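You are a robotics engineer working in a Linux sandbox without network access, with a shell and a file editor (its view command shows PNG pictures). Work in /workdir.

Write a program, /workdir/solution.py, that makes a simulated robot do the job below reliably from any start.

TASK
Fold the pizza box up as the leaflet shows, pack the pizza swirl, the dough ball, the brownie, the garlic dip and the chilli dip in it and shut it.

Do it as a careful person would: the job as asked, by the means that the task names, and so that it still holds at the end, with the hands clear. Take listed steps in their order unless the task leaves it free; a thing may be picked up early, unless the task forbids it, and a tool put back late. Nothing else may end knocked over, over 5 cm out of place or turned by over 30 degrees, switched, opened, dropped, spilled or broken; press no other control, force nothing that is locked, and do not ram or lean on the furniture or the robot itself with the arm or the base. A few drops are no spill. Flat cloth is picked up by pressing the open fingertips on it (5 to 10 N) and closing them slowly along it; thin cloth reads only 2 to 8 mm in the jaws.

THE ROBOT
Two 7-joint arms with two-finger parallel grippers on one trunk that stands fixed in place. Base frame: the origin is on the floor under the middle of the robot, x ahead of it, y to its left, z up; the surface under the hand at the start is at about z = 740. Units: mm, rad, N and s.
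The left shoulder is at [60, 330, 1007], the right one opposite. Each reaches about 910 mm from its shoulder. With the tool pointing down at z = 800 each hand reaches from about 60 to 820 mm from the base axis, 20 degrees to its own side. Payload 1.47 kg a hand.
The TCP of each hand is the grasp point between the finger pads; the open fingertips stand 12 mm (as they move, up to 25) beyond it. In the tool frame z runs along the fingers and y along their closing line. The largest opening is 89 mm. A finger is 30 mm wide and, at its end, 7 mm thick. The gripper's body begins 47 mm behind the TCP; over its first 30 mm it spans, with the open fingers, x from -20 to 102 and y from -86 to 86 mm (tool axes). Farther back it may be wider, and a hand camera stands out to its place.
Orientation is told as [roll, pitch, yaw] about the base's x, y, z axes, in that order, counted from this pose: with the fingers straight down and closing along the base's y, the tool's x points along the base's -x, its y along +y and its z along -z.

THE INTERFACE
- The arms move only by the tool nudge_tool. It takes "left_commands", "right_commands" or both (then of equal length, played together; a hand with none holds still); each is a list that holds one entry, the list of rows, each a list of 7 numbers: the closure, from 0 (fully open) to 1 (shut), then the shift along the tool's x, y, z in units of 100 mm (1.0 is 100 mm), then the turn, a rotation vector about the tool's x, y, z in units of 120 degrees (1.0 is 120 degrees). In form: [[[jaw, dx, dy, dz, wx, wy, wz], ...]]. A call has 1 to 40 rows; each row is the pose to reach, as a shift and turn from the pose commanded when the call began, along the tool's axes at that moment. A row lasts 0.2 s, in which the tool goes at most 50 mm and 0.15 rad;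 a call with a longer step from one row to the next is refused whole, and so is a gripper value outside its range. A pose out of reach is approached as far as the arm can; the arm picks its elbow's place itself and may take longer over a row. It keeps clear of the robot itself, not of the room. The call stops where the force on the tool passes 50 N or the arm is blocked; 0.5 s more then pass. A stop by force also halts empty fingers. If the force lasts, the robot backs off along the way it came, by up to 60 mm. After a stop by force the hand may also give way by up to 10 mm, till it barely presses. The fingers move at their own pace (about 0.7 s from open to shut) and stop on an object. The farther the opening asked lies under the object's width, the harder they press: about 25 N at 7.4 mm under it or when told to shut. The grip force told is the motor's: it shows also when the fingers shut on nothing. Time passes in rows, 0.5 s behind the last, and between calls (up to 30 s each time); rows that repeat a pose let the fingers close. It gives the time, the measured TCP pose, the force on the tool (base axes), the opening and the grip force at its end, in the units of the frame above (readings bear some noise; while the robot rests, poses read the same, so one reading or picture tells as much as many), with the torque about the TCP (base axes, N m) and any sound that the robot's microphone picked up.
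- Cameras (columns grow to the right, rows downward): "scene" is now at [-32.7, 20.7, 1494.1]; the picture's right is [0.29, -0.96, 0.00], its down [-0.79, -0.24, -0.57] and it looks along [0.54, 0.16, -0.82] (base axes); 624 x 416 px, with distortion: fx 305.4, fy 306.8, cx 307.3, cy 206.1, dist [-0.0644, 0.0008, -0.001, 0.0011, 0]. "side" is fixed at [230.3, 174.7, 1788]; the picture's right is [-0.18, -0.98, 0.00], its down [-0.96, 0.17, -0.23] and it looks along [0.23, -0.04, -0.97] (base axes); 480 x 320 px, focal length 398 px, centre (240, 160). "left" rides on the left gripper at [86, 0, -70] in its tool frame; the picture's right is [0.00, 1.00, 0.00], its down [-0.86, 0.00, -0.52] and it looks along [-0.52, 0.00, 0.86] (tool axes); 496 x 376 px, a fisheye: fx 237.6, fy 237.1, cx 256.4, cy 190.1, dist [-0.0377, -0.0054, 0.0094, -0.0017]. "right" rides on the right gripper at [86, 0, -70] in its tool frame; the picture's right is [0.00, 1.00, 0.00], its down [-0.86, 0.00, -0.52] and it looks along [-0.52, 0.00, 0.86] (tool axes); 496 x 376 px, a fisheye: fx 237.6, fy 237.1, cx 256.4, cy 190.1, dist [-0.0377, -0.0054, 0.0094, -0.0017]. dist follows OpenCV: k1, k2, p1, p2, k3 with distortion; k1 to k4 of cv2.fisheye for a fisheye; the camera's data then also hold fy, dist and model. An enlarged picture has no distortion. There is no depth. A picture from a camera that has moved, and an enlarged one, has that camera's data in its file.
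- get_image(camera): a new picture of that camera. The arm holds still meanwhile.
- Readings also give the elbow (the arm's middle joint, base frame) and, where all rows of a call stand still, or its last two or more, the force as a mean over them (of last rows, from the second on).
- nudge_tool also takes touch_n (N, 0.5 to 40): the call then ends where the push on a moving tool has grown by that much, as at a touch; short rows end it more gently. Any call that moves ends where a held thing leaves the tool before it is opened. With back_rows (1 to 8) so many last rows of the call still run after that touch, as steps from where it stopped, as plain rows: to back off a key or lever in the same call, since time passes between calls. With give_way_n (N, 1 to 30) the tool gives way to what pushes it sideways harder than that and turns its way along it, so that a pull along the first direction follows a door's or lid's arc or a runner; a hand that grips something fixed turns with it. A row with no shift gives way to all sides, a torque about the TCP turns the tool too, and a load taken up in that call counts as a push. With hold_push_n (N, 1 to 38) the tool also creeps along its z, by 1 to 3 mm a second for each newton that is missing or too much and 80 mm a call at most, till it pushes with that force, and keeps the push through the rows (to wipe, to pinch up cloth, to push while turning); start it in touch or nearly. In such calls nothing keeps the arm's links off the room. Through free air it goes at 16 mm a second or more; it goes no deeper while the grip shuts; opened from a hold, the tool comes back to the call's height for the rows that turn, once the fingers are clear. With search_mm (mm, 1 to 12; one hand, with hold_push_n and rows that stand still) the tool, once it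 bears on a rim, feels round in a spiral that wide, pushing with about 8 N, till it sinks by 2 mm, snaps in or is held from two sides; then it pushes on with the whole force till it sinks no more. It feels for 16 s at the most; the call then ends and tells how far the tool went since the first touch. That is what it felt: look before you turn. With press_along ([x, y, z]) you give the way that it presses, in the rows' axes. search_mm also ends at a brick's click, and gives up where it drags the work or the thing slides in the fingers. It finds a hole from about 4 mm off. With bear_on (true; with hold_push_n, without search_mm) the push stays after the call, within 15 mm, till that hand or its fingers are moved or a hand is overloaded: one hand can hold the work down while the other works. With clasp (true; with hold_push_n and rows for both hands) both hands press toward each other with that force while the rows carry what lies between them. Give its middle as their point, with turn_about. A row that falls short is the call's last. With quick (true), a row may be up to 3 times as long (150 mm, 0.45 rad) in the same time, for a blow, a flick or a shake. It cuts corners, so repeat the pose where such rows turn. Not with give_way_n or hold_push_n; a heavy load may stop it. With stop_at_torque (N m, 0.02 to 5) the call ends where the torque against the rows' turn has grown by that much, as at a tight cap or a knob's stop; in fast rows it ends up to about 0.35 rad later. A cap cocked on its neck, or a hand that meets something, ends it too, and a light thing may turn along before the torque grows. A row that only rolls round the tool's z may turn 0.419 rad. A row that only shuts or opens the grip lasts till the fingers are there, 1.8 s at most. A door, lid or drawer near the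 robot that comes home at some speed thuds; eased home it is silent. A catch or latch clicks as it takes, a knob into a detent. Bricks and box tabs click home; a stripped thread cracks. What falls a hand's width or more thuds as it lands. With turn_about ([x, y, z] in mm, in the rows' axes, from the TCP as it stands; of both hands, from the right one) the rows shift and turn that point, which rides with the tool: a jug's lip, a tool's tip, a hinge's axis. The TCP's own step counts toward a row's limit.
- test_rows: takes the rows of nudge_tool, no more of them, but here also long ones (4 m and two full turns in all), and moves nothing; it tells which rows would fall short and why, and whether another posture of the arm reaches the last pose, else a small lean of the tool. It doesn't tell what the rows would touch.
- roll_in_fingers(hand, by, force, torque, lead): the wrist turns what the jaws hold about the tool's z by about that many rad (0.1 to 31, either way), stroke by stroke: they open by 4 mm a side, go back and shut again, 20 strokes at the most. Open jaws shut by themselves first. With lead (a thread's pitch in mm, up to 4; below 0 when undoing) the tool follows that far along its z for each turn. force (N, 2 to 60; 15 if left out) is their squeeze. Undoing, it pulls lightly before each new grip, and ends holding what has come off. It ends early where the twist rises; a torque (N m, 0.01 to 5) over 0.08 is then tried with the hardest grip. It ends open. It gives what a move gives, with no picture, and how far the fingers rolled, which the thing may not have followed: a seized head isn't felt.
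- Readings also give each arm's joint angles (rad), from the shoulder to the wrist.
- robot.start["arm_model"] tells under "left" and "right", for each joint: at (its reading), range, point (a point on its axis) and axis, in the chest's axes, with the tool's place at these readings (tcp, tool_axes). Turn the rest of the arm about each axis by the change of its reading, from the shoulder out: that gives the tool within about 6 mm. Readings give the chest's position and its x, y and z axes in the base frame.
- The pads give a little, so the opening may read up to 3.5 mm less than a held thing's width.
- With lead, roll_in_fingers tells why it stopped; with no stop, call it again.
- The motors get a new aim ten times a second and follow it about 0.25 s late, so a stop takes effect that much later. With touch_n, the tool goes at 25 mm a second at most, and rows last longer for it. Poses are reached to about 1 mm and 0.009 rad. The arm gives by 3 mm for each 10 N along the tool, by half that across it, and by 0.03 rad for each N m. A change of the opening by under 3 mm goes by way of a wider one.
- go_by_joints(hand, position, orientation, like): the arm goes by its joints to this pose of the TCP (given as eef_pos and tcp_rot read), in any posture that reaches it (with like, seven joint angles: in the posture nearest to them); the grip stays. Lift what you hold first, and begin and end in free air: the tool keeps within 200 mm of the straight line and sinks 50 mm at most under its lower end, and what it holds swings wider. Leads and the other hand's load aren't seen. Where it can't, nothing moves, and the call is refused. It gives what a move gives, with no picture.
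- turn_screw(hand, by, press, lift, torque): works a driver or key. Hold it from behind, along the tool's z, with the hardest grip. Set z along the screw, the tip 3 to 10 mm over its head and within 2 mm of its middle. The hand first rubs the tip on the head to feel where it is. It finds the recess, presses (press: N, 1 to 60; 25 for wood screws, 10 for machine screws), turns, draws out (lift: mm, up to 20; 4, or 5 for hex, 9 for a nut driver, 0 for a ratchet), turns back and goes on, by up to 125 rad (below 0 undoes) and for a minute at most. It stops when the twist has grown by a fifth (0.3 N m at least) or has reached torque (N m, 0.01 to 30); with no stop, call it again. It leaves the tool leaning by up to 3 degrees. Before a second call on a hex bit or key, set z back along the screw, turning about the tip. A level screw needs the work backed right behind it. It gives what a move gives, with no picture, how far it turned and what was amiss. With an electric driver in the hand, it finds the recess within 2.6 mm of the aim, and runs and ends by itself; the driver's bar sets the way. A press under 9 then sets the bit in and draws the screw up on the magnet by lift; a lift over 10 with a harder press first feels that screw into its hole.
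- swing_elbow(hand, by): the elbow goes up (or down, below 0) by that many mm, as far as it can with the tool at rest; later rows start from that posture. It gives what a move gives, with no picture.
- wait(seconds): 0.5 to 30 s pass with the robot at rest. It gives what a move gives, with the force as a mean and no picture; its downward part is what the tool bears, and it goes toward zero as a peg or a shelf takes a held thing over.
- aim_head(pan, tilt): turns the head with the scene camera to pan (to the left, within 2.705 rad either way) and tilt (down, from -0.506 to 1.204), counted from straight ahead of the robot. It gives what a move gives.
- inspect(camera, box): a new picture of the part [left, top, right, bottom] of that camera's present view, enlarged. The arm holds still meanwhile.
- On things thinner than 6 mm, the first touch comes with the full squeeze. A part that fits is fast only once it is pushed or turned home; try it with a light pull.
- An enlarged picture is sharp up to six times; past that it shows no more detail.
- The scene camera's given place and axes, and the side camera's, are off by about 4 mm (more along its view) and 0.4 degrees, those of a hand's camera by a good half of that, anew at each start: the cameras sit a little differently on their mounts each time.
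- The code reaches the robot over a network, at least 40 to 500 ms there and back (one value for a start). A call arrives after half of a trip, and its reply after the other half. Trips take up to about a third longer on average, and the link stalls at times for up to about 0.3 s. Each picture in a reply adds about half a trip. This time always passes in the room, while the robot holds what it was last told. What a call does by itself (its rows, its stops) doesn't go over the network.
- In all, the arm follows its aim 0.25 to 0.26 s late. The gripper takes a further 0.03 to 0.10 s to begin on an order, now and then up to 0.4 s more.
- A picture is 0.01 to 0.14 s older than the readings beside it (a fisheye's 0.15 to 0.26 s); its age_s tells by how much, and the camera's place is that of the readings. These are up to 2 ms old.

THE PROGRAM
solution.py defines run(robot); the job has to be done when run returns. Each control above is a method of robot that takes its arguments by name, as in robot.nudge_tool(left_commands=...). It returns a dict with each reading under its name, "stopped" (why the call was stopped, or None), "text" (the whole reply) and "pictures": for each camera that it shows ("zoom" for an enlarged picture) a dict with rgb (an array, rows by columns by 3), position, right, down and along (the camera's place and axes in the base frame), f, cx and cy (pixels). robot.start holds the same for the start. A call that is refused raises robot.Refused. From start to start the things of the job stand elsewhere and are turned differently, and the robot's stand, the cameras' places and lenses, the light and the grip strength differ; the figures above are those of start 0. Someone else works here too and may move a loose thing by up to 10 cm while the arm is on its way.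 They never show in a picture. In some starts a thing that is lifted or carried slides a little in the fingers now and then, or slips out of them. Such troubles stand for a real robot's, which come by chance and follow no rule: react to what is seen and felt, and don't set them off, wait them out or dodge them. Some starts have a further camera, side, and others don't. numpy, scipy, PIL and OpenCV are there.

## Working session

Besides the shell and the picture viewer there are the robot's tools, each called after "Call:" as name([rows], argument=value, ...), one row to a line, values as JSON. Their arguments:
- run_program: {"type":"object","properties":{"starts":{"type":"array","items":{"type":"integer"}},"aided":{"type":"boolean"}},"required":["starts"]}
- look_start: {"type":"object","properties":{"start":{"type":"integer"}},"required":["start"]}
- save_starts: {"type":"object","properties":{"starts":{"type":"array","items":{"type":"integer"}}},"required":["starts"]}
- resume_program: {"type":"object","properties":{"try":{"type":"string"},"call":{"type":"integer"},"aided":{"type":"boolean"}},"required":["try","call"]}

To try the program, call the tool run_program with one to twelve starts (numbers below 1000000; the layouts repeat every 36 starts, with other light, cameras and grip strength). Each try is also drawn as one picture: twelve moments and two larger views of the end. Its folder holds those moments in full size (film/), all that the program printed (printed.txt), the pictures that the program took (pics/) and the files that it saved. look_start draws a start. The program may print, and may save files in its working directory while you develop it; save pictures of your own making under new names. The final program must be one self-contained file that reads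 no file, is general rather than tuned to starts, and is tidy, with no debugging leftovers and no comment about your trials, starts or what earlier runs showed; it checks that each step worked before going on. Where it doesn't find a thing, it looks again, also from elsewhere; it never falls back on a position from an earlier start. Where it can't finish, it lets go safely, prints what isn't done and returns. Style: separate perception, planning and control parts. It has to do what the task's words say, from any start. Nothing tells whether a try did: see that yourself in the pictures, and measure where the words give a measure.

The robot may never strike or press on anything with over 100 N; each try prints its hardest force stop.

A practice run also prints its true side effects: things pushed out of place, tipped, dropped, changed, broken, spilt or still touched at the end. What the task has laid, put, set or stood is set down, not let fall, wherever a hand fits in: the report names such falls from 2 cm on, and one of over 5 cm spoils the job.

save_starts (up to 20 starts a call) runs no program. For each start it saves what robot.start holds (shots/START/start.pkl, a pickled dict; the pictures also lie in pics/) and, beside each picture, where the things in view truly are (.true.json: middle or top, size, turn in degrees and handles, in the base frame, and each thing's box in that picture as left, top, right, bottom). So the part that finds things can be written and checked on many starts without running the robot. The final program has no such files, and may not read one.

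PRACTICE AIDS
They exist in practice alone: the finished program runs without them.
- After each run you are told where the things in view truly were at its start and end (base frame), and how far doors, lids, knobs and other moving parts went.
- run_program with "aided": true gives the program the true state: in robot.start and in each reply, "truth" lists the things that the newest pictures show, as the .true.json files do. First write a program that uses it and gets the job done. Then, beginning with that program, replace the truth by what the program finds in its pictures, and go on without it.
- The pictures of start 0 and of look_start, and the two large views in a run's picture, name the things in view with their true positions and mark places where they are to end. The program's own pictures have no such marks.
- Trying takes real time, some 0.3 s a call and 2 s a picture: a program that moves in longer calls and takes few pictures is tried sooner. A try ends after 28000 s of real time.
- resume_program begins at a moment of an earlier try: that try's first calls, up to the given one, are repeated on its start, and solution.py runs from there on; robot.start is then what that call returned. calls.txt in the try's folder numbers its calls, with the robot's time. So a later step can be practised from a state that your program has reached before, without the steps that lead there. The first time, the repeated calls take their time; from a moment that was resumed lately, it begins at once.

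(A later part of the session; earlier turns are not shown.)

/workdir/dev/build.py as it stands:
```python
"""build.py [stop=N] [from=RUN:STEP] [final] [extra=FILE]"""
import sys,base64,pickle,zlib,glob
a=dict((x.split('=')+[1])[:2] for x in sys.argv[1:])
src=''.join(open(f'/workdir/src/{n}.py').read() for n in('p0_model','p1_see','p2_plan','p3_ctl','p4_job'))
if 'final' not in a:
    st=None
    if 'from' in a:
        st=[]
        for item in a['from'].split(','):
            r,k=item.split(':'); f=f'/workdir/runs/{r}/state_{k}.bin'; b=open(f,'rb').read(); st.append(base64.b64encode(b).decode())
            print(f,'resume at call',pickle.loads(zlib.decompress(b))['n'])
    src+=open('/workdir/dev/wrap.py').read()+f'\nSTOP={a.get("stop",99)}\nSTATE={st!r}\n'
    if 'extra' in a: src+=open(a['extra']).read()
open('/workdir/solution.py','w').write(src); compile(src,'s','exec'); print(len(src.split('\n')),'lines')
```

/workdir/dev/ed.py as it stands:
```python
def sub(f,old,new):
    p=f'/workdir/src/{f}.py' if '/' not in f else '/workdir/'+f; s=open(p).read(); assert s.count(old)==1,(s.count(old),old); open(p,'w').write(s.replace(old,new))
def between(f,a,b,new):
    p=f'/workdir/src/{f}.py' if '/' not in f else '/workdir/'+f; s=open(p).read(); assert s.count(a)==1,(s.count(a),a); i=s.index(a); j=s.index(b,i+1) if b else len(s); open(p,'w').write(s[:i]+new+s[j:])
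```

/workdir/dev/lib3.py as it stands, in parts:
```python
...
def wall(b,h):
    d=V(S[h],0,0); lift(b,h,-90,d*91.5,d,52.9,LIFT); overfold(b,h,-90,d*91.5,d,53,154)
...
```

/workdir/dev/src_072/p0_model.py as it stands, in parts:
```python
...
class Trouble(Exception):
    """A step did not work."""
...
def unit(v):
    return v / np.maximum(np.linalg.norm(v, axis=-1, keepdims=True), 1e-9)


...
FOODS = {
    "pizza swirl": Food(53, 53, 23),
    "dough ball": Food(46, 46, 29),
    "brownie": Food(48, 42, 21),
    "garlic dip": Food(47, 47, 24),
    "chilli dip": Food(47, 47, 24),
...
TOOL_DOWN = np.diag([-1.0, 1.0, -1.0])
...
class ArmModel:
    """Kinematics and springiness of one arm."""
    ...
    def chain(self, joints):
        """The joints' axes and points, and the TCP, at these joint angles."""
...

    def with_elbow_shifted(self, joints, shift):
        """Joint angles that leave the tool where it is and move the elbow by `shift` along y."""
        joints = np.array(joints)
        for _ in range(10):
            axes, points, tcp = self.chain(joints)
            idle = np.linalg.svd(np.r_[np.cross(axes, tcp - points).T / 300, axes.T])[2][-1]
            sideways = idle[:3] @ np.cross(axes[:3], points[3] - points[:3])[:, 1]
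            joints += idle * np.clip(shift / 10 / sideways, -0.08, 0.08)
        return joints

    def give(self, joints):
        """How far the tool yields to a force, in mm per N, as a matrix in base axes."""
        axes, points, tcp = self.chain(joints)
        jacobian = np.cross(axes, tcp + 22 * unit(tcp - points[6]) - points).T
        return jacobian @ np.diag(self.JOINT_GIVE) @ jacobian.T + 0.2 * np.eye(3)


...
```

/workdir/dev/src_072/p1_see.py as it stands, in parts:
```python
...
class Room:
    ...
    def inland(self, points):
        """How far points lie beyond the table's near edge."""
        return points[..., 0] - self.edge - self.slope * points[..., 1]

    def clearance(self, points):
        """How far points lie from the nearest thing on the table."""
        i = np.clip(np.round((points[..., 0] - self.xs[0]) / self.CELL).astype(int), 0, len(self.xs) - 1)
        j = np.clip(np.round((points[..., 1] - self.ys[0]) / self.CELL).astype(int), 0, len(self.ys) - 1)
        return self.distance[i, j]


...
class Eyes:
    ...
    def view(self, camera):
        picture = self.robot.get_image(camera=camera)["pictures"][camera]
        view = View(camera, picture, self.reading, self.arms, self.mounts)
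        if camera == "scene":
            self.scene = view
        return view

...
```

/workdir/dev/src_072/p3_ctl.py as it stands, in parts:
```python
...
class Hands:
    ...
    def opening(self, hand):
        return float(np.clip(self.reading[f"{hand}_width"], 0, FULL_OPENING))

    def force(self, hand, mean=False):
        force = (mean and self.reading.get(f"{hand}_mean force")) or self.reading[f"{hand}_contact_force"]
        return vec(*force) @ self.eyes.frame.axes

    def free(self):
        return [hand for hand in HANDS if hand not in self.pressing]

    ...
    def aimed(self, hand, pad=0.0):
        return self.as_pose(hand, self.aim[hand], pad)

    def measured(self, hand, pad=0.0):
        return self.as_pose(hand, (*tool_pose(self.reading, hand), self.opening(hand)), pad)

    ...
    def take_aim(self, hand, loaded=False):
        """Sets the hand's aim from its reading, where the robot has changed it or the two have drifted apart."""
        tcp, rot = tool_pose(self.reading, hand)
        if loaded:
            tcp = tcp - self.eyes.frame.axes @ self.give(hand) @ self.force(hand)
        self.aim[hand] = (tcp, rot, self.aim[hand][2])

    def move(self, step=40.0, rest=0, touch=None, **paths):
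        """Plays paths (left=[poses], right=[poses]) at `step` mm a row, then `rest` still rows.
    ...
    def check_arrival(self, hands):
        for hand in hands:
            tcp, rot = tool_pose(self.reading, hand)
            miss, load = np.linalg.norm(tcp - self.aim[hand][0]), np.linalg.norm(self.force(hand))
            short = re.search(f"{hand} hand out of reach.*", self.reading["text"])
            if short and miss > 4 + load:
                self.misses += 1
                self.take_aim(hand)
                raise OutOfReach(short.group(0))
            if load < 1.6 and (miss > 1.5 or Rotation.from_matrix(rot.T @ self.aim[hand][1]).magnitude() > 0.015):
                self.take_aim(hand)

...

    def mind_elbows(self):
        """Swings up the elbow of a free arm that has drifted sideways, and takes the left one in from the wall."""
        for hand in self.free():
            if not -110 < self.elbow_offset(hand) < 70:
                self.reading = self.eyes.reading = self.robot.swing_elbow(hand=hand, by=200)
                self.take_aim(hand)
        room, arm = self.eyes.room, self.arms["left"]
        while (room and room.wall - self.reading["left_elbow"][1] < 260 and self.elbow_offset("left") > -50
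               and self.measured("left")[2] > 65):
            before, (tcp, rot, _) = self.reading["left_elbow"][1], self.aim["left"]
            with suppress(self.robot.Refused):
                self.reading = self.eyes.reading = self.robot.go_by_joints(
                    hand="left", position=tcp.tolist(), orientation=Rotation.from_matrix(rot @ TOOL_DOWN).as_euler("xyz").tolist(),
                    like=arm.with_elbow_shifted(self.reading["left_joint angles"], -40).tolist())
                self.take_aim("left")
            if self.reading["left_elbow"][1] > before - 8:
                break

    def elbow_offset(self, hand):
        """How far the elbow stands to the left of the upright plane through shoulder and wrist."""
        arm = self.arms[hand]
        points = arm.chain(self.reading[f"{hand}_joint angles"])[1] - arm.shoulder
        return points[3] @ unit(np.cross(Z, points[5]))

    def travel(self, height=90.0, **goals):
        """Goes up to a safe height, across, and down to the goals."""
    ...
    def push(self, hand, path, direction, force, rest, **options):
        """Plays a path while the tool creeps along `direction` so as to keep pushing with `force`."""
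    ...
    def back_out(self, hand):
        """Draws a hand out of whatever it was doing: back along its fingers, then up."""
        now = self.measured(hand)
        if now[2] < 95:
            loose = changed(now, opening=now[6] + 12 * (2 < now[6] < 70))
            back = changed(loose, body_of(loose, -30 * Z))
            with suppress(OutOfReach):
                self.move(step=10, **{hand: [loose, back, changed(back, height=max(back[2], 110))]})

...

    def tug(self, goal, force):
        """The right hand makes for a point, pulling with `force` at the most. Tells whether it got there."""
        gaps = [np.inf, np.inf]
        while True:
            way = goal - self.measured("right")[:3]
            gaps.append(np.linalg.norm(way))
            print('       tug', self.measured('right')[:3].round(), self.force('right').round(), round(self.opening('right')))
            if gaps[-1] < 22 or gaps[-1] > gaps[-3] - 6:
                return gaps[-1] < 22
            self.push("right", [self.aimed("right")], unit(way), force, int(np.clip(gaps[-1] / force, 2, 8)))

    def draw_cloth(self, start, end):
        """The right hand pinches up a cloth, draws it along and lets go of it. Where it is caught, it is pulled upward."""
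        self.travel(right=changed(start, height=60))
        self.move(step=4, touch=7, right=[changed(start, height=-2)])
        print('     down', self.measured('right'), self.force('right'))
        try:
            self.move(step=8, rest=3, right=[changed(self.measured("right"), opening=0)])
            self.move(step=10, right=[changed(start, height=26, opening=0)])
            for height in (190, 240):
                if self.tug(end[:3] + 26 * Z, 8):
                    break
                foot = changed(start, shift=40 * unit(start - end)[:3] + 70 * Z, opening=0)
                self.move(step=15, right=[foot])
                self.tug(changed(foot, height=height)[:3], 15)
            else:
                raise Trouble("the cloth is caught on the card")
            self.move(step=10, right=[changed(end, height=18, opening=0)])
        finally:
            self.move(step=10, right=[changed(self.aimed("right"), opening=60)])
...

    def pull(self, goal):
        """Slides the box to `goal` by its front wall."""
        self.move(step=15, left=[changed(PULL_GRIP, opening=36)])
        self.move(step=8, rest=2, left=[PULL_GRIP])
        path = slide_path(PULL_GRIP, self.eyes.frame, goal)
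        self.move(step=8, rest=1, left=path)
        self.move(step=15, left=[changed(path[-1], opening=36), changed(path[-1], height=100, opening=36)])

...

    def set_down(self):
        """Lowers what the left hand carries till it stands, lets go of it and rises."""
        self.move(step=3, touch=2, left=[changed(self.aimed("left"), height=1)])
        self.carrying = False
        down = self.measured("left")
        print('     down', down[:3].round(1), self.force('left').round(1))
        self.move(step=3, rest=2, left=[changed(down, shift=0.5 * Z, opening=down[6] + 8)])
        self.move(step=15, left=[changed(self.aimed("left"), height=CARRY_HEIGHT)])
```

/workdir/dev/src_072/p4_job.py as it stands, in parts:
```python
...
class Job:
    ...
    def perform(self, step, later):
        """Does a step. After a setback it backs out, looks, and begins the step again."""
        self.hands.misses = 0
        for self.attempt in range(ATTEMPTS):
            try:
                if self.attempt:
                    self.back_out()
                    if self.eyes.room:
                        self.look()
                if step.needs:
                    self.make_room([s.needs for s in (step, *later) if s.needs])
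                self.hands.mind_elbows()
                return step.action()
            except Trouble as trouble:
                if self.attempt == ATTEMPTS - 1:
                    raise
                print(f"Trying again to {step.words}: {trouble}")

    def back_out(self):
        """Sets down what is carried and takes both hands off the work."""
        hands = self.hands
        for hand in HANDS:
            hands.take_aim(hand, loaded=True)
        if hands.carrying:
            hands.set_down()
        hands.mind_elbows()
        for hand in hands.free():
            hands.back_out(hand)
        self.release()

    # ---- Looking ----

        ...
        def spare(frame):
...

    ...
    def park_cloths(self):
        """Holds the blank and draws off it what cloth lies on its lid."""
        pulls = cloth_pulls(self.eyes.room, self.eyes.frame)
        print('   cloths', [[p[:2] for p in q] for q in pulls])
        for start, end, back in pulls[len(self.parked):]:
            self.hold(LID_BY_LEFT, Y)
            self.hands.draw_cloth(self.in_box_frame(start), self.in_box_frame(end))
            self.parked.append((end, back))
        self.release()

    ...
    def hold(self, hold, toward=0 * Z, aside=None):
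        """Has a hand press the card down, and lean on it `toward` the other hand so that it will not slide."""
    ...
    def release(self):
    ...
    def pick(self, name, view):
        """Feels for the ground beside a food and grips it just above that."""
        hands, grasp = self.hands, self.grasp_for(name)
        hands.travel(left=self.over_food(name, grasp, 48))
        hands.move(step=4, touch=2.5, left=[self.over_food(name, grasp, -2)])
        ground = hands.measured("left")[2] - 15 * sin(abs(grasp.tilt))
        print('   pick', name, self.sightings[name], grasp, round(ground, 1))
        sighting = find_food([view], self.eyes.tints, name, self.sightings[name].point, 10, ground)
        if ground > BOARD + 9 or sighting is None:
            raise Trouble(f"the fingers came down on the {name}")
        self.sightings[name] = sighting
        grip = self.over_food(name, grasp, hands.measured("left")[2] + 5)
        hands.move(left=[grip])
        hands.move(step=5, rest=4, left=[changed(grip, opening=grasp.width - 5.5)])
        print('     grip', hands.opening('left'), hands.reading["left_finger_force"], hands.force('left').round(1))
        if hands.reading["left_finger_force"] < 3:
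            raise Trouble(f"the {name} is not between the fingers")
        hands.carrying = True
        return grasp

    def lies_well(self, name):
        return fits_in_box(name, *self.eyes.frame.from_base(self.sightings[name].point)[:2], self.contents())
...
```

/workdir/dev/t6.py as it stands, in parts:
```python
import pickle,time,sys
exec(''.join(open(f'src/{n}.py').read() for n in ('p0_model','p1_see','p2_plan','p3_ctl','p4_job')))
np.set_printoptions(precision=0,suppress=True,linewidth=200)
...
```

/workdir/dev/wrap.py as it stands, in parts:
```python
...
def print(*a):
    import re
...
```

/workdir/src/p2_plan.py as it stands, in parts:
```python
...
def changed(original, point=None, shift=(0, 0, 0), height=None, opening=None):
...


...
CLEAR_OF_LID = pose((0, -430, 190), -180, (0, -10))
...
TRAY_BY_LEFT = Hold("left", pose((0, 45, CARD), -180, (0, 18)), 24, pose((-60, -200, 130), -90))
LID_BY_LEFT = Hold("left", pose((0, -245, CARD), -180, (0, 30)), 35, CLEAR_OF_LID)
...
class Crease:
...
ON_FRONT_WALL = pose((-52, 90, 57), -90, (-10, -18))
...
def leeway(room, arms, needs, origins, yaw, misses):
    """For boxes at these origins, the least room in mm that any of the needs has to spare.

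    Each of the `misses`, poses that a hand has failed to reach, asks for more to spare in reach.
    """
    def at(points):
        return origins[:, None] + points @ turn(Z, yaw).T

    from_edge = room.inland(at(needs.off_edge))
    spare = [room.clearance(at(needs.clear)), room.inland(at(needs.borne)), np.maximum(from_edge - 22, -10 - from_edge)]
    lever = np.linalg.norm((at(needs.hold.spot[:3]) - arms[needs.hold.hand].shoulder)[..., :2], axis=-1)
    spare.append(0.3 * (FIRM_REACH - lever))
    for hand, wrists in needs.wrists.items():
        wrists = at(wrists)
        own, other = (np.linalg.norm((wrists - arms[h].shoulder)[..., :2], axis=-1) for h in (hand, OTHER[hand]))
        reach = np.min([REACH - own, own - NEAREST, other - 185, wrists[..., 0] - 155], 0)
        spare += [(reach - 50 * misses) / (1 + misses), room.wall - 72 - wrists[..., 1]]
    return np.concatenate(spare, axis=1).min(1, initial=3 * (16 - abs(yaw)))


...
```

View /workdir/v.png

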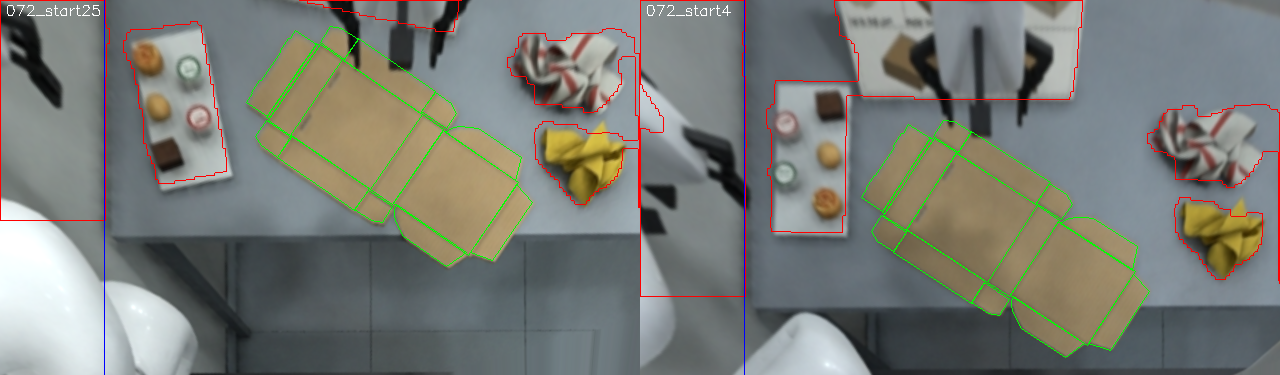

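```bash
cd /workdir && python dev/t6.py > /tmp/t6_before.txt 2>&1 &
cd /workdir && sleep 3 && cat dev/t6.py && python - <<'EOF'
exec(open('/workdir/dev/ed.py').read())
between('p0_model','    def with_elbow_shifted','    def give(','''    def unrolled(self, joints):
        """Joint angles that leave the tool where it is and take the roll out of the upper arm."""
        joints = np.array(joints)
        for steps_left in range(20, 0, -1):
            axes, points, tcp = self.chain(joints)
            idle = np.linalg.svd(np.r_[np.cross(axes, tcp - points).T / 300, axes.T])[2][-1]
            joints -= idle * np.clip(joints[2] / idle[2] / steps_left, -0.15, 0.15)
        return joints

''')
between('p3_ctl','    def mind_elbows','    def elbow_offset','''    def mind_elbows(self, leeway=70):
        """Swings up the elbow of a free arm that has drifted sideways, and keeps the left one from drifting to a near wall."""
        for hand in self.free():
            if abs(self.elbow_offset(hand)) > leeway:
                self.reading = self.eyes.reading = self.robot.swing_elbow(hand=hand, by=200)
                self.take_aim(hand)
        room, arm, joints = self.eyes.room, self.arms["left"], self.reading["left_joint angles"]
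        if room and room.wall - arm.shoulder[1] < 250 and 0.3 < joints[2] < 1.5 and self.measured("left")[2] > 65:
            tcp, rot, _ = self.aim["left"]
            with suppress(self.robot.Refused):
                self.reading = self.eyes.reading = self.robot.go_by_joints(
                    hand="left", position=tcp.tolist(), like=arm.unrolled(joints).tolist(),
                    orientation=Rotation.from_matrix(rot @ TOOL_DOWN).as_euler("xyz").tolist())
                self.take_aim("left")

''')
sub('p3_ctl','''                self.misses += 1
''','''                self.misses += "other arm" not in short.group(0)
''')
sub('p3_ctl','''            loose = changed(now, opening=now[6] + 12 * (2 < now[6] < 70))
''','''            loose = changed(now, opening=max(now[6] + 12, 50) if 2 < now[6] < 70 else now[6])
''')
between('p3_ctl','    def tug(','    def pull(','''    def tug(self, goal, force):
        """The right hand makes for a point, pulling with `force` at the most. Tells whether it got there."""
        gaps = [np.inf, np.inf]
        while True:
            way = goal - self.measured("right")[:3]
            gaps.append(np.linalg.norm(way))
            print('       tug', self.measured('right')[:3].round(), self.force('right').round(), round(self.opening('right')))
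            if gaps[-1] < 22 or gaps[-1] > gaps[-3] - 6:
                return gaps[-1] < 22
            self.push("right", [self.aimed("right")], unit(way), force, int(np.clip(gaps[-1] / force, 2, 8)))

    def draw_cloth(self, start, end):
        """The right hand pinches up a cloth, draws it along and lets go of it."""
        self.travel(right=changed(start, height=60))
        self.move(step=4, touch=7, right=[changed(start, height=-2)])
        print('     down', self.measured('right'), self.force('right'))
        try:
            self.move(step=8, rest=3, right=[changed(self.measured("right"), opening=0)])
            self.move(step=10, right=[changed(start, height=26, opening=0)])
            if not self.tug(end[:3] + 26 * Z, 8):
                self.move(step=10, right=[changed(start, height=26, opening=0)])
                raise Trouble("the cloth is caught on the card")
            self.move(step=10, right=[changed(end, height=18, opening=0)])
        finally:
            self.move(step=10, right=[changed(self.aimed("right"), opening=60)])
        self.move(step=15, right=[changed(end, height=110, opening=60)])
        self.eyes.view('scene'); print('     cloth', {k:[round(x) for x in v['centre']] for k,v in self.robot.T.items() if 'cloth' in k or 'towel' in k})

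''')
sub('p3_ctl','''    def set_down(self):''','''    def grip(self, spot, width):
        """The left hand closes step by step till it holds something gently. Tells whether it does."""
        for squeeze in (5.5, 10, 14.5):
            self.move(step=5, rest=4, left=[changed(spot, opening=width - squeeze)])
            print('     grip', self.opening('left'), self.reading["left_finger_force"], self.force('left').round(1))
            if self.reading["left_finger_force"] > 7:
                self.carrying = True
                break
        return self.carrying

    def set_down(self):''')
between('p4_job','''        hands.move(step=5, rest=4, left=[changed(grip, opening=grasp.width - 5.5)])''','''        return grasp

    def lies_well''','''        if not hands.grip(grip, FOODS[name].length):
            raise Trouble(f"the {name} is not between the fingers")
''')
sub('p4_job','''            self.hold(LID_BY_LEFT, Y)
''','''            self.hold(TRAY_BY_LEFT, aside=CLEAR_OF_LID)
''')
sub('p4_job','''        hands.mind_elbows()
        for hand in hands.free():
            hands.back_out(hand)''','''        hands.mind_elbows(leeway=40)
        for hand in hands.free():
            hands.back_out(hand)''')
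sub('p4_job','''        self.release()
        hands.travel(right=changed(ON_FRONT_WALL, shift=12 * Z))''','''        self.release()
        hands.mind_elbows()
        hands.travel(right=changed(ON_FRONT_WALL, shift=12 * Z))''')
sub('p2_plan','''    spare = [room.clearance(at(needs.clear)), room.inland(at(needs.borne)), np.maximum(from_edge - 22, -10 - from_edge)]
''','''    spare = [np.minimum(gap, 3 * gap) for gap in (room.clearance(at(needs.clear)), room.inland(at(needs.borne)))]
    spare.append(np.maximum(from_edge - 22, -10 - from_edge))
''')
EOF
wait; sleep 1; cat /tmp/t6_before.txt | cut -c1-200
```

```text
import pickle,time,sys
exec(''.join(open(f'src/{n}.py').read() for n in ('p0_model','p1_see','p2_plan','p3_ctl','p4_job')))
np.set_printoptions(precision=0,suppress=True,linewidth=200)
rooms=pickle.load(open('dev/rooms.pkl','rb')); s=pickle.load(open('shots/2/start.pkl','rb'))
class R: start=s
job=Job(R); arms=job.arms; steps=job.steps()
for i in map(int,sys.argv[1:] or range(36)):
    d,f=rooms[i]; room=Room.__new__(Room); room.__dict__=d; out=f'{i} e{room.edge:.0f} w{room.wall:.0f} {vec(*f)}'; t0=time.time(); now=Frame(*f)
    for k,st in enumerate(steps):
        if not st.needs or k>14: continue
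        m=lambda fr:leeway(room,arms,st.needs,fr.origin[None],fr.yaw,0)[0]
        if m(now)>-7: continue
        g=choose_place(room,arms,[x.needs for x in steps[k:15] if x.needs],now,0)
        if m(now)>m(g)-6: out+=f' |{k} stay {m(now):.0f}'; continue
        out+=f' |{k} {vec(g.x,g.y,g.yaw)} {m(g):.0f}'; now=g
    print(out.replace('. ',' ').replace('.]',']'),flush=True)
0 e240 w554 [401  62  -8] |4 [430 105  -8] 16
1 e240 w652 [435 174  -3] |2 [410 210   0] 8
2 e292 w604 [478 121   2] |11 [480 170   0] 20
3 e188 w656 [368 183   4] |4 [390 215   0] 8
4 e292 w556 [467  96 -33] |2 [415 100  -8] 24
5 e184 w554 [370 110  20] |2 [345 110   0] 20 |4 [375 115  12] 8 |8 [390 110   0] 17
6 e196 w700 [329 255  -1] |2 [405 235   0] 8 |11 [405 275   0] 16
7 e230 w602 [381 182   3] |4 [415 170  -8] 13
8 e288 w652 [447 233  18] |6 [420 205  -8] 24
9 e236 w554 [453  91 -23] |2 [425 125  -8] 24
10 e284 w656 [449 176  26] |2 [415 200  -8] 14
11 e284 w606 [461 121 -15]
12 e340 w652 [508 205 -36] |2 [445 180  -8] 14
13 e188 w604 [413  51 -13] |2 [395 125   0] 16 |11 [395 165   0] 16
14 e188 w652 [464 188 -26] |2 [405 210   0] 15
15 e288 w698 [417 288  12] |4 [405 235   4] 13 |11 [450 275   0] 16
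16 e240 w604 [451 134  15] |11 [450 180   0] 16
17 e230 w652 [366 187  15] |4 [405 210   0] 7
18 e336 w604 [475 169   8] |4 [455 160  -8] 17
19 e292 w648 [618 188  -1] |2 [420 200  -8] 13
20 e190 w652 [459 190  -9] |2 [405 215  -4] 12
21 e232 w702 [410 179  22] |2 [405 225   4] 4 |9 [375 220 -12] 4 |12 [395 275   0] 20
22 e288 w556 [536 127   3] |2 [400  85  -8] 18
23 e236 w704 [428 259 -10] |4 [415 240   4] 13 |11 [415 275   0] 16
24 e336 w606 [482 166  -3] |2 [450 160  -4] 16
25 e436 w556 [651  45 -34] |2 [505  90   0] 1
26 e188 w606 [418 113  11] |11 [420 175   0] 16
27 e288 w704 [467 181  25] |2 [405 240   4] 7 |11 [450 280   0] 16
28 e236 w654 [416 133 -17] |11 [415 225   0] 16
29 e292 w604 [473 130 -32] |2 [410 150  -8] 24
30 e188 w604 [369 122  18] |8 [415 175  -8] 24
31 e188 w700 [373 208  -1] |4 [380 235   4] 2 |8 [390 255   0] 7
32 e192 w712 [482 165  -3] |2 [415 225  -4] 4 |11 [420 275   0] 18
33 e240 w606 [511 158 -10] |2 [465 165  -4] 16
34 e292 w700 [552 250 -25] |2 [405 235   4] 9 |11 [450 275   0] 16
35 e288 w708 [469 215 -17]
```

```bash
cd /workdir && python dev/t6.py > /tmp/t6_after.txt 2>&1; diff /tmp/t6_before.txt /tmp/t6_after.txt; cat /tmp/x.py; python dev/build.py extra=/tmp/x.py && python - <<'EOF'
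import pickle,zlib,numpy as np
exec(''.join(open(f'/workdir/src/{n}.py').read() for n in ('p0_model',)))
np.set_printoptions(precision=2,suppress=True)
st=pickle.loads(zlib.decompress(open('/workdir/runs/072_start4/state_1.bin','rb').read()))
arm=ArmModel.__new__(ArmModel); arm.__dict__.update(st['arms']['left'])
for j in ([-0.7,-0.26,0.84,2.58,0.41,0.94,-0.36],[-1.22,-0.15,1.24,2.43,0.34,0.81,-0.42],[-0.6,0.6,0.8,1.6,-0.3,1.0,0.3]):
    u=arm.unrolled(j); a,b=arm.chain(j),arm.chain(u); mid=arm.chain((u+np.array(j))/2)
    print(u,a[1][3],b[1][3],b[2]-a[2],mid[2]-a[2])
EOF
```

```text
4c4
< 3 e188 w656 [368 183   4] |4 [390 215   0] 8
---
> 3 e188 w656 [368 183   4] |2 [365 185   0] 16 |4 [390 215   0] 8 |13 [375 225   0] 16
12c12
< 11 e284 w606 [461 121 -15]
---
> 11 e284 w606 [461 121 -15] |12 [460 175   0] 20
29c29
< 28 e236 w654 [416 133 -17] |11 [415 225   0] 16
---
> 28 e236 w654 [416 133 -17] |2 [415 200  -8] 14
32c32
< 31 e188 w700 [373 208  -1] |4 [380 235   4] 2 |8 [390 255   0] 7
---
> 31 e188 w700 [373 208  -1] |2 [360 220   0] 16 |4 [380 235   4] 2 |8 [390 255   0] 7
_perform=Job.perform
def perform(self,step,later):
    global ATTEMPTS
    ATTEMPTS=2 if 'cloth' in step.words else 5
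    return _perform(self,step,later)
Job.perform=perform
1948 lines
[ 0.14 -0.17  0.    2.59  0.18  0.88 -0.18] [  53.42  273.36 1299.24] [  61.33  329.77 1304.74] [-0.58  0.32 -1.69] [ 2.38 -1.59  7.31]
[ 0.03 -0.04  0.    2.44  0.14  0.78 -0.27] [  97.33  287.63 1299.34] [  99.67  328.92 1302.09] [-0.89  0.28 -2.88] [ 3.7  -2.31 11.95]
[ 0.03  0.45  0.    1.61  0.21  0.98 -0.01] [ 242.67  409.37 1228.3 ] [ 235.21  325.44 1247.67] [1.41 0.75 4.8 ] [ -6.61  -2.76 -21.07]
```

```bash
cd /workdir && python - <<'EOF'
exec(open('/workdir/dev/ed.py').read())
sub('p2_plan','np.minimum(gap, 3 * gap)','np.minimum(gap, 3 * gap + 14)')
sub('p3_ctl','self.measured("left")[2] > 65:','self.measured("left")[2] > 80:')
EOF
python dev/build.py extra=/tmp/x.py; cp -r src dev/src_073
```

```text
1948 lines
```

Call:
run_program(starts=[36,40,61,70,42,44,45,46,47,50,52,53], aided=true)

```text
start 36: the program ran to its end; ended at 866 s after 465 calls; force stops 0; side effects: none; picture: runs/073_start36/film.png
truly, at the start (base frame, mm): pizza box middle [399.0, 62.0, 741.0], turned 172.0 degrees; pizza swirl middle [441.0, 377.0, 761.0], turned 86.0 degrees; pizza box inside top [399.0, 61.0, 743.0], turned 172.0 degrees; dough ball middle [535.0, 370.0, 764.0], turned 126.0 degrees; brownie middle [630.0, 364.0, 760.0], turned 94.0 degrees; garlic dip middle [493.0, 451.0, 762.0], turned -94.0 degrees; chilli dip middle [588.0, 445.0, 762.0], turned -74.0 degrees; pizza box left side middle [516.0, 45.0, 741.0], turned to 0.0 degrees (shut 90.0, open 0.0); pizza box left back ear middle [498.0, -76.0, 741.0], turned to 0.0 degrees (shut 90.0, open 0.0); white serving board middle [538.0, 410.0, 745.0], turned -94.0 degrees; pizza box left front ear middle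 [534.0, 166.0, 741.0], turned to -0.0 degrees (shut 90.0, open 0.0); pizza box back wall middle [381.0, -60.0, 741.0], turned to -0.0 degrees (shut 90.0, open 0.0); pizza box front wall middle [418.0, 184.0, 741.0], turned to -0.0 degrees (shut 90.0, open 0.0); pizza box wall top middle [422.0, 214.0, 741.0], turned to -0.0 degrees (shut 90.0, open 0.0); pizza box right side middle [283.0, 80.0, 741.0], turned to 0.0 degrees (shut 90.0, open 0.0); pizza box inner wall middle [426.0, 243.0, 741.0], turned to -0.0 degrees (shut 90.0, open 0.0)
truly, at the end (base frame, mm): pizza box middle [421.0, 111.0, 741.0], turned 179.0 degrees; pizza swirl middle [451.0, 76.0, 754.0], turned 80.0 degrees; pizza box inside top [421.0, 109.0, 743.0], turned 179.0 degrees; dough ball middle [383.0, 75.0, 757.0], turned 107.0 degrees; brownie middle [423.0, 144.0, 753.0], turned 88.0 degrees; garlic dip middle [368.0, 145.0, 755.0], turned -110.0 degrees; chilli dip middle [474.0, 144.0, 755.0], turned -86.0 degrees; pizza box wall top middle [422.0, 205.0, 795.0], turned to 90.1 degrees (shut 90.0, open 0.0); pizza box front wall middle [422.0, 208.0, 768.0], turned to 89.5 degrees (shut 90.0, open 0.0); pizza box inner wall middle [422.0, 201.0, 768.0], turned to 89.1 degrees (shut 90.0, open 0.0); pizza box lid flap middle [422.0, 196.0, 766.0], turned to 85.4 degrees (shut 90.0, open 0.0); pizza box left front ear middle [484.0, 204.0, 768.0], turned to 89.6 degrees (shut 90.0, open 0.0); pizza box right front ear middle [360.0, 205.0, 768.0], turned to 89.6 degrees (shut 90.0, open 0.0); pizza box back wall middle [420.0, 13.0, 768.0], turned to 87.8 degrees (shut 90.0, open 0.0); pizza box left back ear middle [482.0, 17.0, 768.0], turned to 89.5 degrees (shut 90.0, open 0.0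); pizza box right back ear middle [358.0, 18.0, 768.0], turned to 89.5 degrees (shut 90.0, open 0.0)
truly, parts that move: pizza box left side turns from 90 (shut) to 0 (open) degrees: 0 at the start, 0 to 156.6 on the way, 89.4 at the end; pizza box left back ear turns from 90 (shut) to 0 (open) degrees: 0 at the start, -64.6 to 155.6 on the way, 89.5 at the end; pizza box left front ear turns from 90 (shut) to 0 (open) degrees: -0 at the start, -64.6 to 152.7 on the way, 89.6 at the end; pizza box back wall turns from 90 (shut) to 0 (open) degrees: -0 at the start, -0.1 to 90.5 on the way, 87.8 at the end; pizza box front wall turns from 90 (shut) to 0 (open) degrees: -0 at the start, -0.1 to 90.1 on the way, 89.5 at the end; pizza box wall top turns from 90 (shut) to 0 (open) degrees: -0 at the start, -0 to 92.7 on the way, 90.1 at the end; pizza box right side turns from 90 (shut) to 0 (open) degrees: 0 at the start, 0 to 155.1 on the way, 89.4 at the end; pizza box inner wall turns from 90 (shut) to 0 (open) degrees: -0 at the start, -0 to 109.5 on the way, 89.1 at the end
pack the dough ball: the dough ball is not between the fingers
END t=864 Fs=89 Ns=89 Ffe=90 Nfe=90 Fbe=90 Nbe=90 f1=90 f2=90 f3=89 k1=88 k2=94 k3=85 Fw=96 Nw=96

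start 40: the program ran to its end; ended at 846 s after 484 calls; force stops 0; side effects: none; picture: runs/073_start40/film.png
truly, at the start (base frame, mm): pizza box middle [465.0, 97.0, 741.0], turned 147.0 degrees; pizza swirl middle [481.0, 379.0, 761.0], turned 88.0 degrees; pizza box inside top [464.0, 96.0, 743.0], turned 147.0 degrees; dough ball middle [576.0, 376.0, 764.0], turned 128.0 degrees; brownie middle [671.0, 373.0, 760.0], turned 96.0 degrees; garlic dip middle [531.0, 455.0, 762.0], turned -92.0 degrees; chilli dip middle [627.0, 452.0, 762.0], turned -72.0 degrees; pizza box back wall middle [398.0, -6.0, 741.0], turned to -0.0 degrees (shut 90.0, open 0.0); pizza box left side middle [564.0, 33.0, 741.0], turned to 0.0 degrees (shut 90.0, open 0.0); pizza box right side middle [366.0, 162.0, 741.0], turned to 0.0 degrees (shut 90.0, open 0.0); pizza box front wall middle [533.0, 201.0, 741.0], turned to -0.0 degrees (shut 90.0, open 0.0); pizza box left back ear middle [497.0, -70.0, 741.0], turned to 0.0 degrees (shut 90.0, open 0.0); pizza box right back ear middle [299.0, 59.0, 741.0], turned to 0.0 degrees (shut 90.0, open 0.0); pizza box wall top middle [549.0, 226.0, 741.0], turned to -0.0 degrees (shut 90.0, open 0.0); pizza box left front ear middle [631.0, 136.0, 741.0], turned to -0.0 degrees (shut 90.0, open 0.0); pizza box right front ear middle [433.0, 265.0, 741.0], turned to -0.0 degrees (shut 90.0, open 0.0)
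truly, at the end (base frame, mm): pizza box middle [419.0, 107.0, 741.0], turned 169.0 degrees; pizza swirl middle [444.0, 64.0, 754.0], turned 70.0 degrees; pizza box inside top [419.0, 105.0, 743.0], turned 169.0 degrees; dough ball middle [380.0, 79.0, 757.0], turned 112.0 degrees; brownie middle [427.0, 138.0, 753.0], turned 80.0 degrees; garlic dip middle [377.0, 150.0, 755.0], turned -117.0 degrees; chilli dip middle [477.0, 128.0, 755.0], turned -95.0 degrees; pizza box wall top middle [436.0, 199.0, 795.0], turned to 84.0 degrees (shut 90.0, open 0.0); pizza box front wall middle [437.0, 202.0, 768.0], turned to 89.5 degrees (shut 90.0, open 0.0); pizza box inner wall middle [436.0, 195.0, 769.0], turned to 95.2 degrees (shut 90.0, open 0.0); pizza box lid flap middle [435.0, 191.0, 766.0], turned to 85.5 degrees (shut 90.0, open 0.0); pizza box left front ear middle [498.0, 187.0, 768.0], turned to 89.6 degrees (shut 90.0, open 0.0); pizza box right front ear middle [375.0, 210.0, 768.0], turned to 89.6 degrees (shut 90.0, open 0.0); pizza box back wall middle [401.0, 11.0, 768.0], turned to 87.8 degrees (shut 90.0, open 0.0); pizza box right back ear middle [341.0, 27.0, 768.0], turned to 89.7 degrees (shut 90.0, open 0.0); pizza box left back ear middle [464.0, 4.0, 768.0], turned to 89.7 degrees (shut 90.0, open 0.0)
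truly, parts that move: pizza box back wall turns from 90 (shut) to 0 (open) degrees: -0 at the start, -0.1 to 90.5 on the way, 87.8 at the end; pizza box left side turns from 90 (shut) to 0 (open) degrees: 0 at the start, 0 to 157.6 on the way, 89.6 at the end; pizza box right side turns from 90 (shut) to 0 (open) degrees: 0 at the start, 0 to 155.2 on the way, 88.9 at the end; pizza box front wall turns from 90 (shut) to 0 (open) degrees: -0 at the start, -0.1 to 90.5 on the way, 89.5 at the end; pizza box left back ear turns from 90 (shut) to 0 (open) degrees: 0 at the start, -67.2 to 156.9 on the way, 89.7 at the end; pizza box right back ear turns from 90 (shut) to 0 (open) degrees: 0 at the start, -60.2 to 156.5 on the way, 89.7 at the end; pizza box wall top turns from 90 (shut) to 0 (open) degrees: -0 at the start, -0 to 85 on the way, 84 at the end; pizza box left front ear turns from 90 (shut) to 0 (open) degrees: -0 at the start, -67.3 to 162.4 on the way, 89.6 at the end
END t=845 Fs=90 Ns=89 Ffe=90 Nfe=90 Fbe=90 Nbe=90 f1=90 f2=84 f3=95 k1=88 k2=94 k3=86 Fw=95 Nw=96

start 61: the program ran to its end; ended at 1084 s after 512 calls; force stops 0; side effects: none; picture: runs/073_start61/film.png
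truly, at the start (base frame, mm): pizza box middle [652.0, 49.0, 741.0], turned 146.0 degrees; pizza swirl middle [769.0, 455.0, 761.0], turned -79.0 degrees; pizza box inside top [651.0, 47.0, 743.0], turned 146.0 degrees; dough ball middle [676.0, 437.0, 764.0], turned -39.0 degrees; brownie middle [583.0, 418.0, 760.0], turned -71.0 degrees; garlic dip middle [738.0, 369.0, 762.0], turned 101.0 degrees; chilli dip middle [644.0, 351.0, 762.0], turned 121.0 degrees; pizza box right back ear middle [485.0, 14.0, 741.0], turned to 0.0 degrees (shut 90.0, open 0.0); pizza box right lid wing middle [425.0, -93.0, 741.0], turned to 0.0 degrees (shut 90.0, open 0.0); pizza box back wall middle [582.0, -53.0, 741.0], turned to -0.0 degrees (shut 90.0, open 0.0); pizza box lid middle [516.0, -151.0, 741.0], turned to -0.0 degrees (shut 90.0, open 0.0); pizza box right side middle [554.0, 115.0, 741.0], turned to 0.0 degrees (shut 90.0, open 0.0); pizza box left lid wing middle [603.0, -214.0, 741.0], turned to 0.0 degrees (shut 90.0, open 0.0); pizza box lid flap middle [452.0, -244.0, 741.0], turned to 0.0 degrees (shut 90.0, open 0.0); pizza box left back ear middle [680.0, -119.0, 741.0], turned to 0.0 degrees (shut 90.0, open 0.0); pizza box left side middle [749.0, -18.0, 741.0], turned to -0.0 degrees (shut 90.0, open 0.0)
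truly, at the end (base frame, mm): pizza box middle [571.0, 115.0, 741.0], turned 172.0 degrees; pizza swirl middle [600.0, 73.0, 754.0], turned -99.0 degrees; pizza box inside top [571.0, 113.0, 743.0], turned 172.0 degrees; dough ball middle [531.0, 84.0, 757.0], turned -58.0 degrees; brownie middle [578.0, 147.0, 753.0], turned -98.0 degrees; garlic dip middle [523.0, 154.0, 755.0], turned 88.0 degrees; chilli dip middle [627.0, 140.0, 755.0], turned 109.0 degrees; pizza box wall top middle [584.0, 208.0, 795.0], turned to 90.4 degrees (shut 90.0, open 0.0); pizza box front wall middle [584.0, 211.0, 768.0], turned to 89.5 degrees (shut 90.0, open 0.0); pizza box inner wall middle [583.0, 204.0, 768.0], turned to 88.9 degrees (shut 90.0, open 0.0); pizza box lid flap middle [583.0, 200.0, 766.0], turned to 85.5 degrees (shut 90.0, open 0.0); pizza box right front ear middle [522.0, 216.0, 768.0], turned to 89.6 degrees (shut 90.0, open 0.0); pizza box left front ear middle [645.0, 199.0, 768.0], turned to 89.6 degrees (shut 90.0, open 0.0); pizza box back wall middle [558.0, 18.0, 768.0], turned to 87.8 degrees (shut 90.0, open 0.0); pizza box right back ear middle [497.0, 31.0, 768.0], turned to 89.5 degrees (shut 90.0, open 0.0); pizza box left back ear middle [620.0, 14.0, 768.0], turned to 89.5 degrees (shut 90.0, open 0.0)
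truly, parts that move: pizza box right back ear turns from 90 (shut) to 0 (open) degrees: 0 at the start, -52.5 to 152.1 on the way, 89.5 at the end; pizza box right lid wing turns from 90 (shut) to 0 (open) degrees: 0 at the start, -0.1 to 162.9 on the way, 95.6 at the end; pizza box back wall turns from 90 (shut) to 0 (open) degrees: -0 at the start, -0.1 to 90.5 on the way, 87.8 at the end; pizza box lid turns from 90 (shut) to 0 (open) degrees: -0 at the start, -0.2 to 94.2 on the way, 94.2 at the end; pizza box right side turns from 90 (shut) to 0 (open) degrees: 0 at the start, -3 to 153.1 on the way, 90.1 at the end; pizza box left lid wing turns from 90 (shut) to 0 (open) degrees: 0 at the start, 0 to 164.5 on the way, 96.2 at the end; pizza box lid flap turns from 90 (shut) to 0 (open) degrees: 0 at the start, 0 to 102.4 on the way, 85.5 at the end; pizza box left back ear turns from 90 (shut) to 0 (open) degrees: 0 at the start, -68.8 to 157 on the way, 89.5 at the end
END t=1082 Fs=90 Ns=90 Ffe=90 Nfe=90 Fbe=90 Nbe=90 f1=90 f2=90 f3=89 k1=88 k2=94 k3=86 Fw=96 Nw=96

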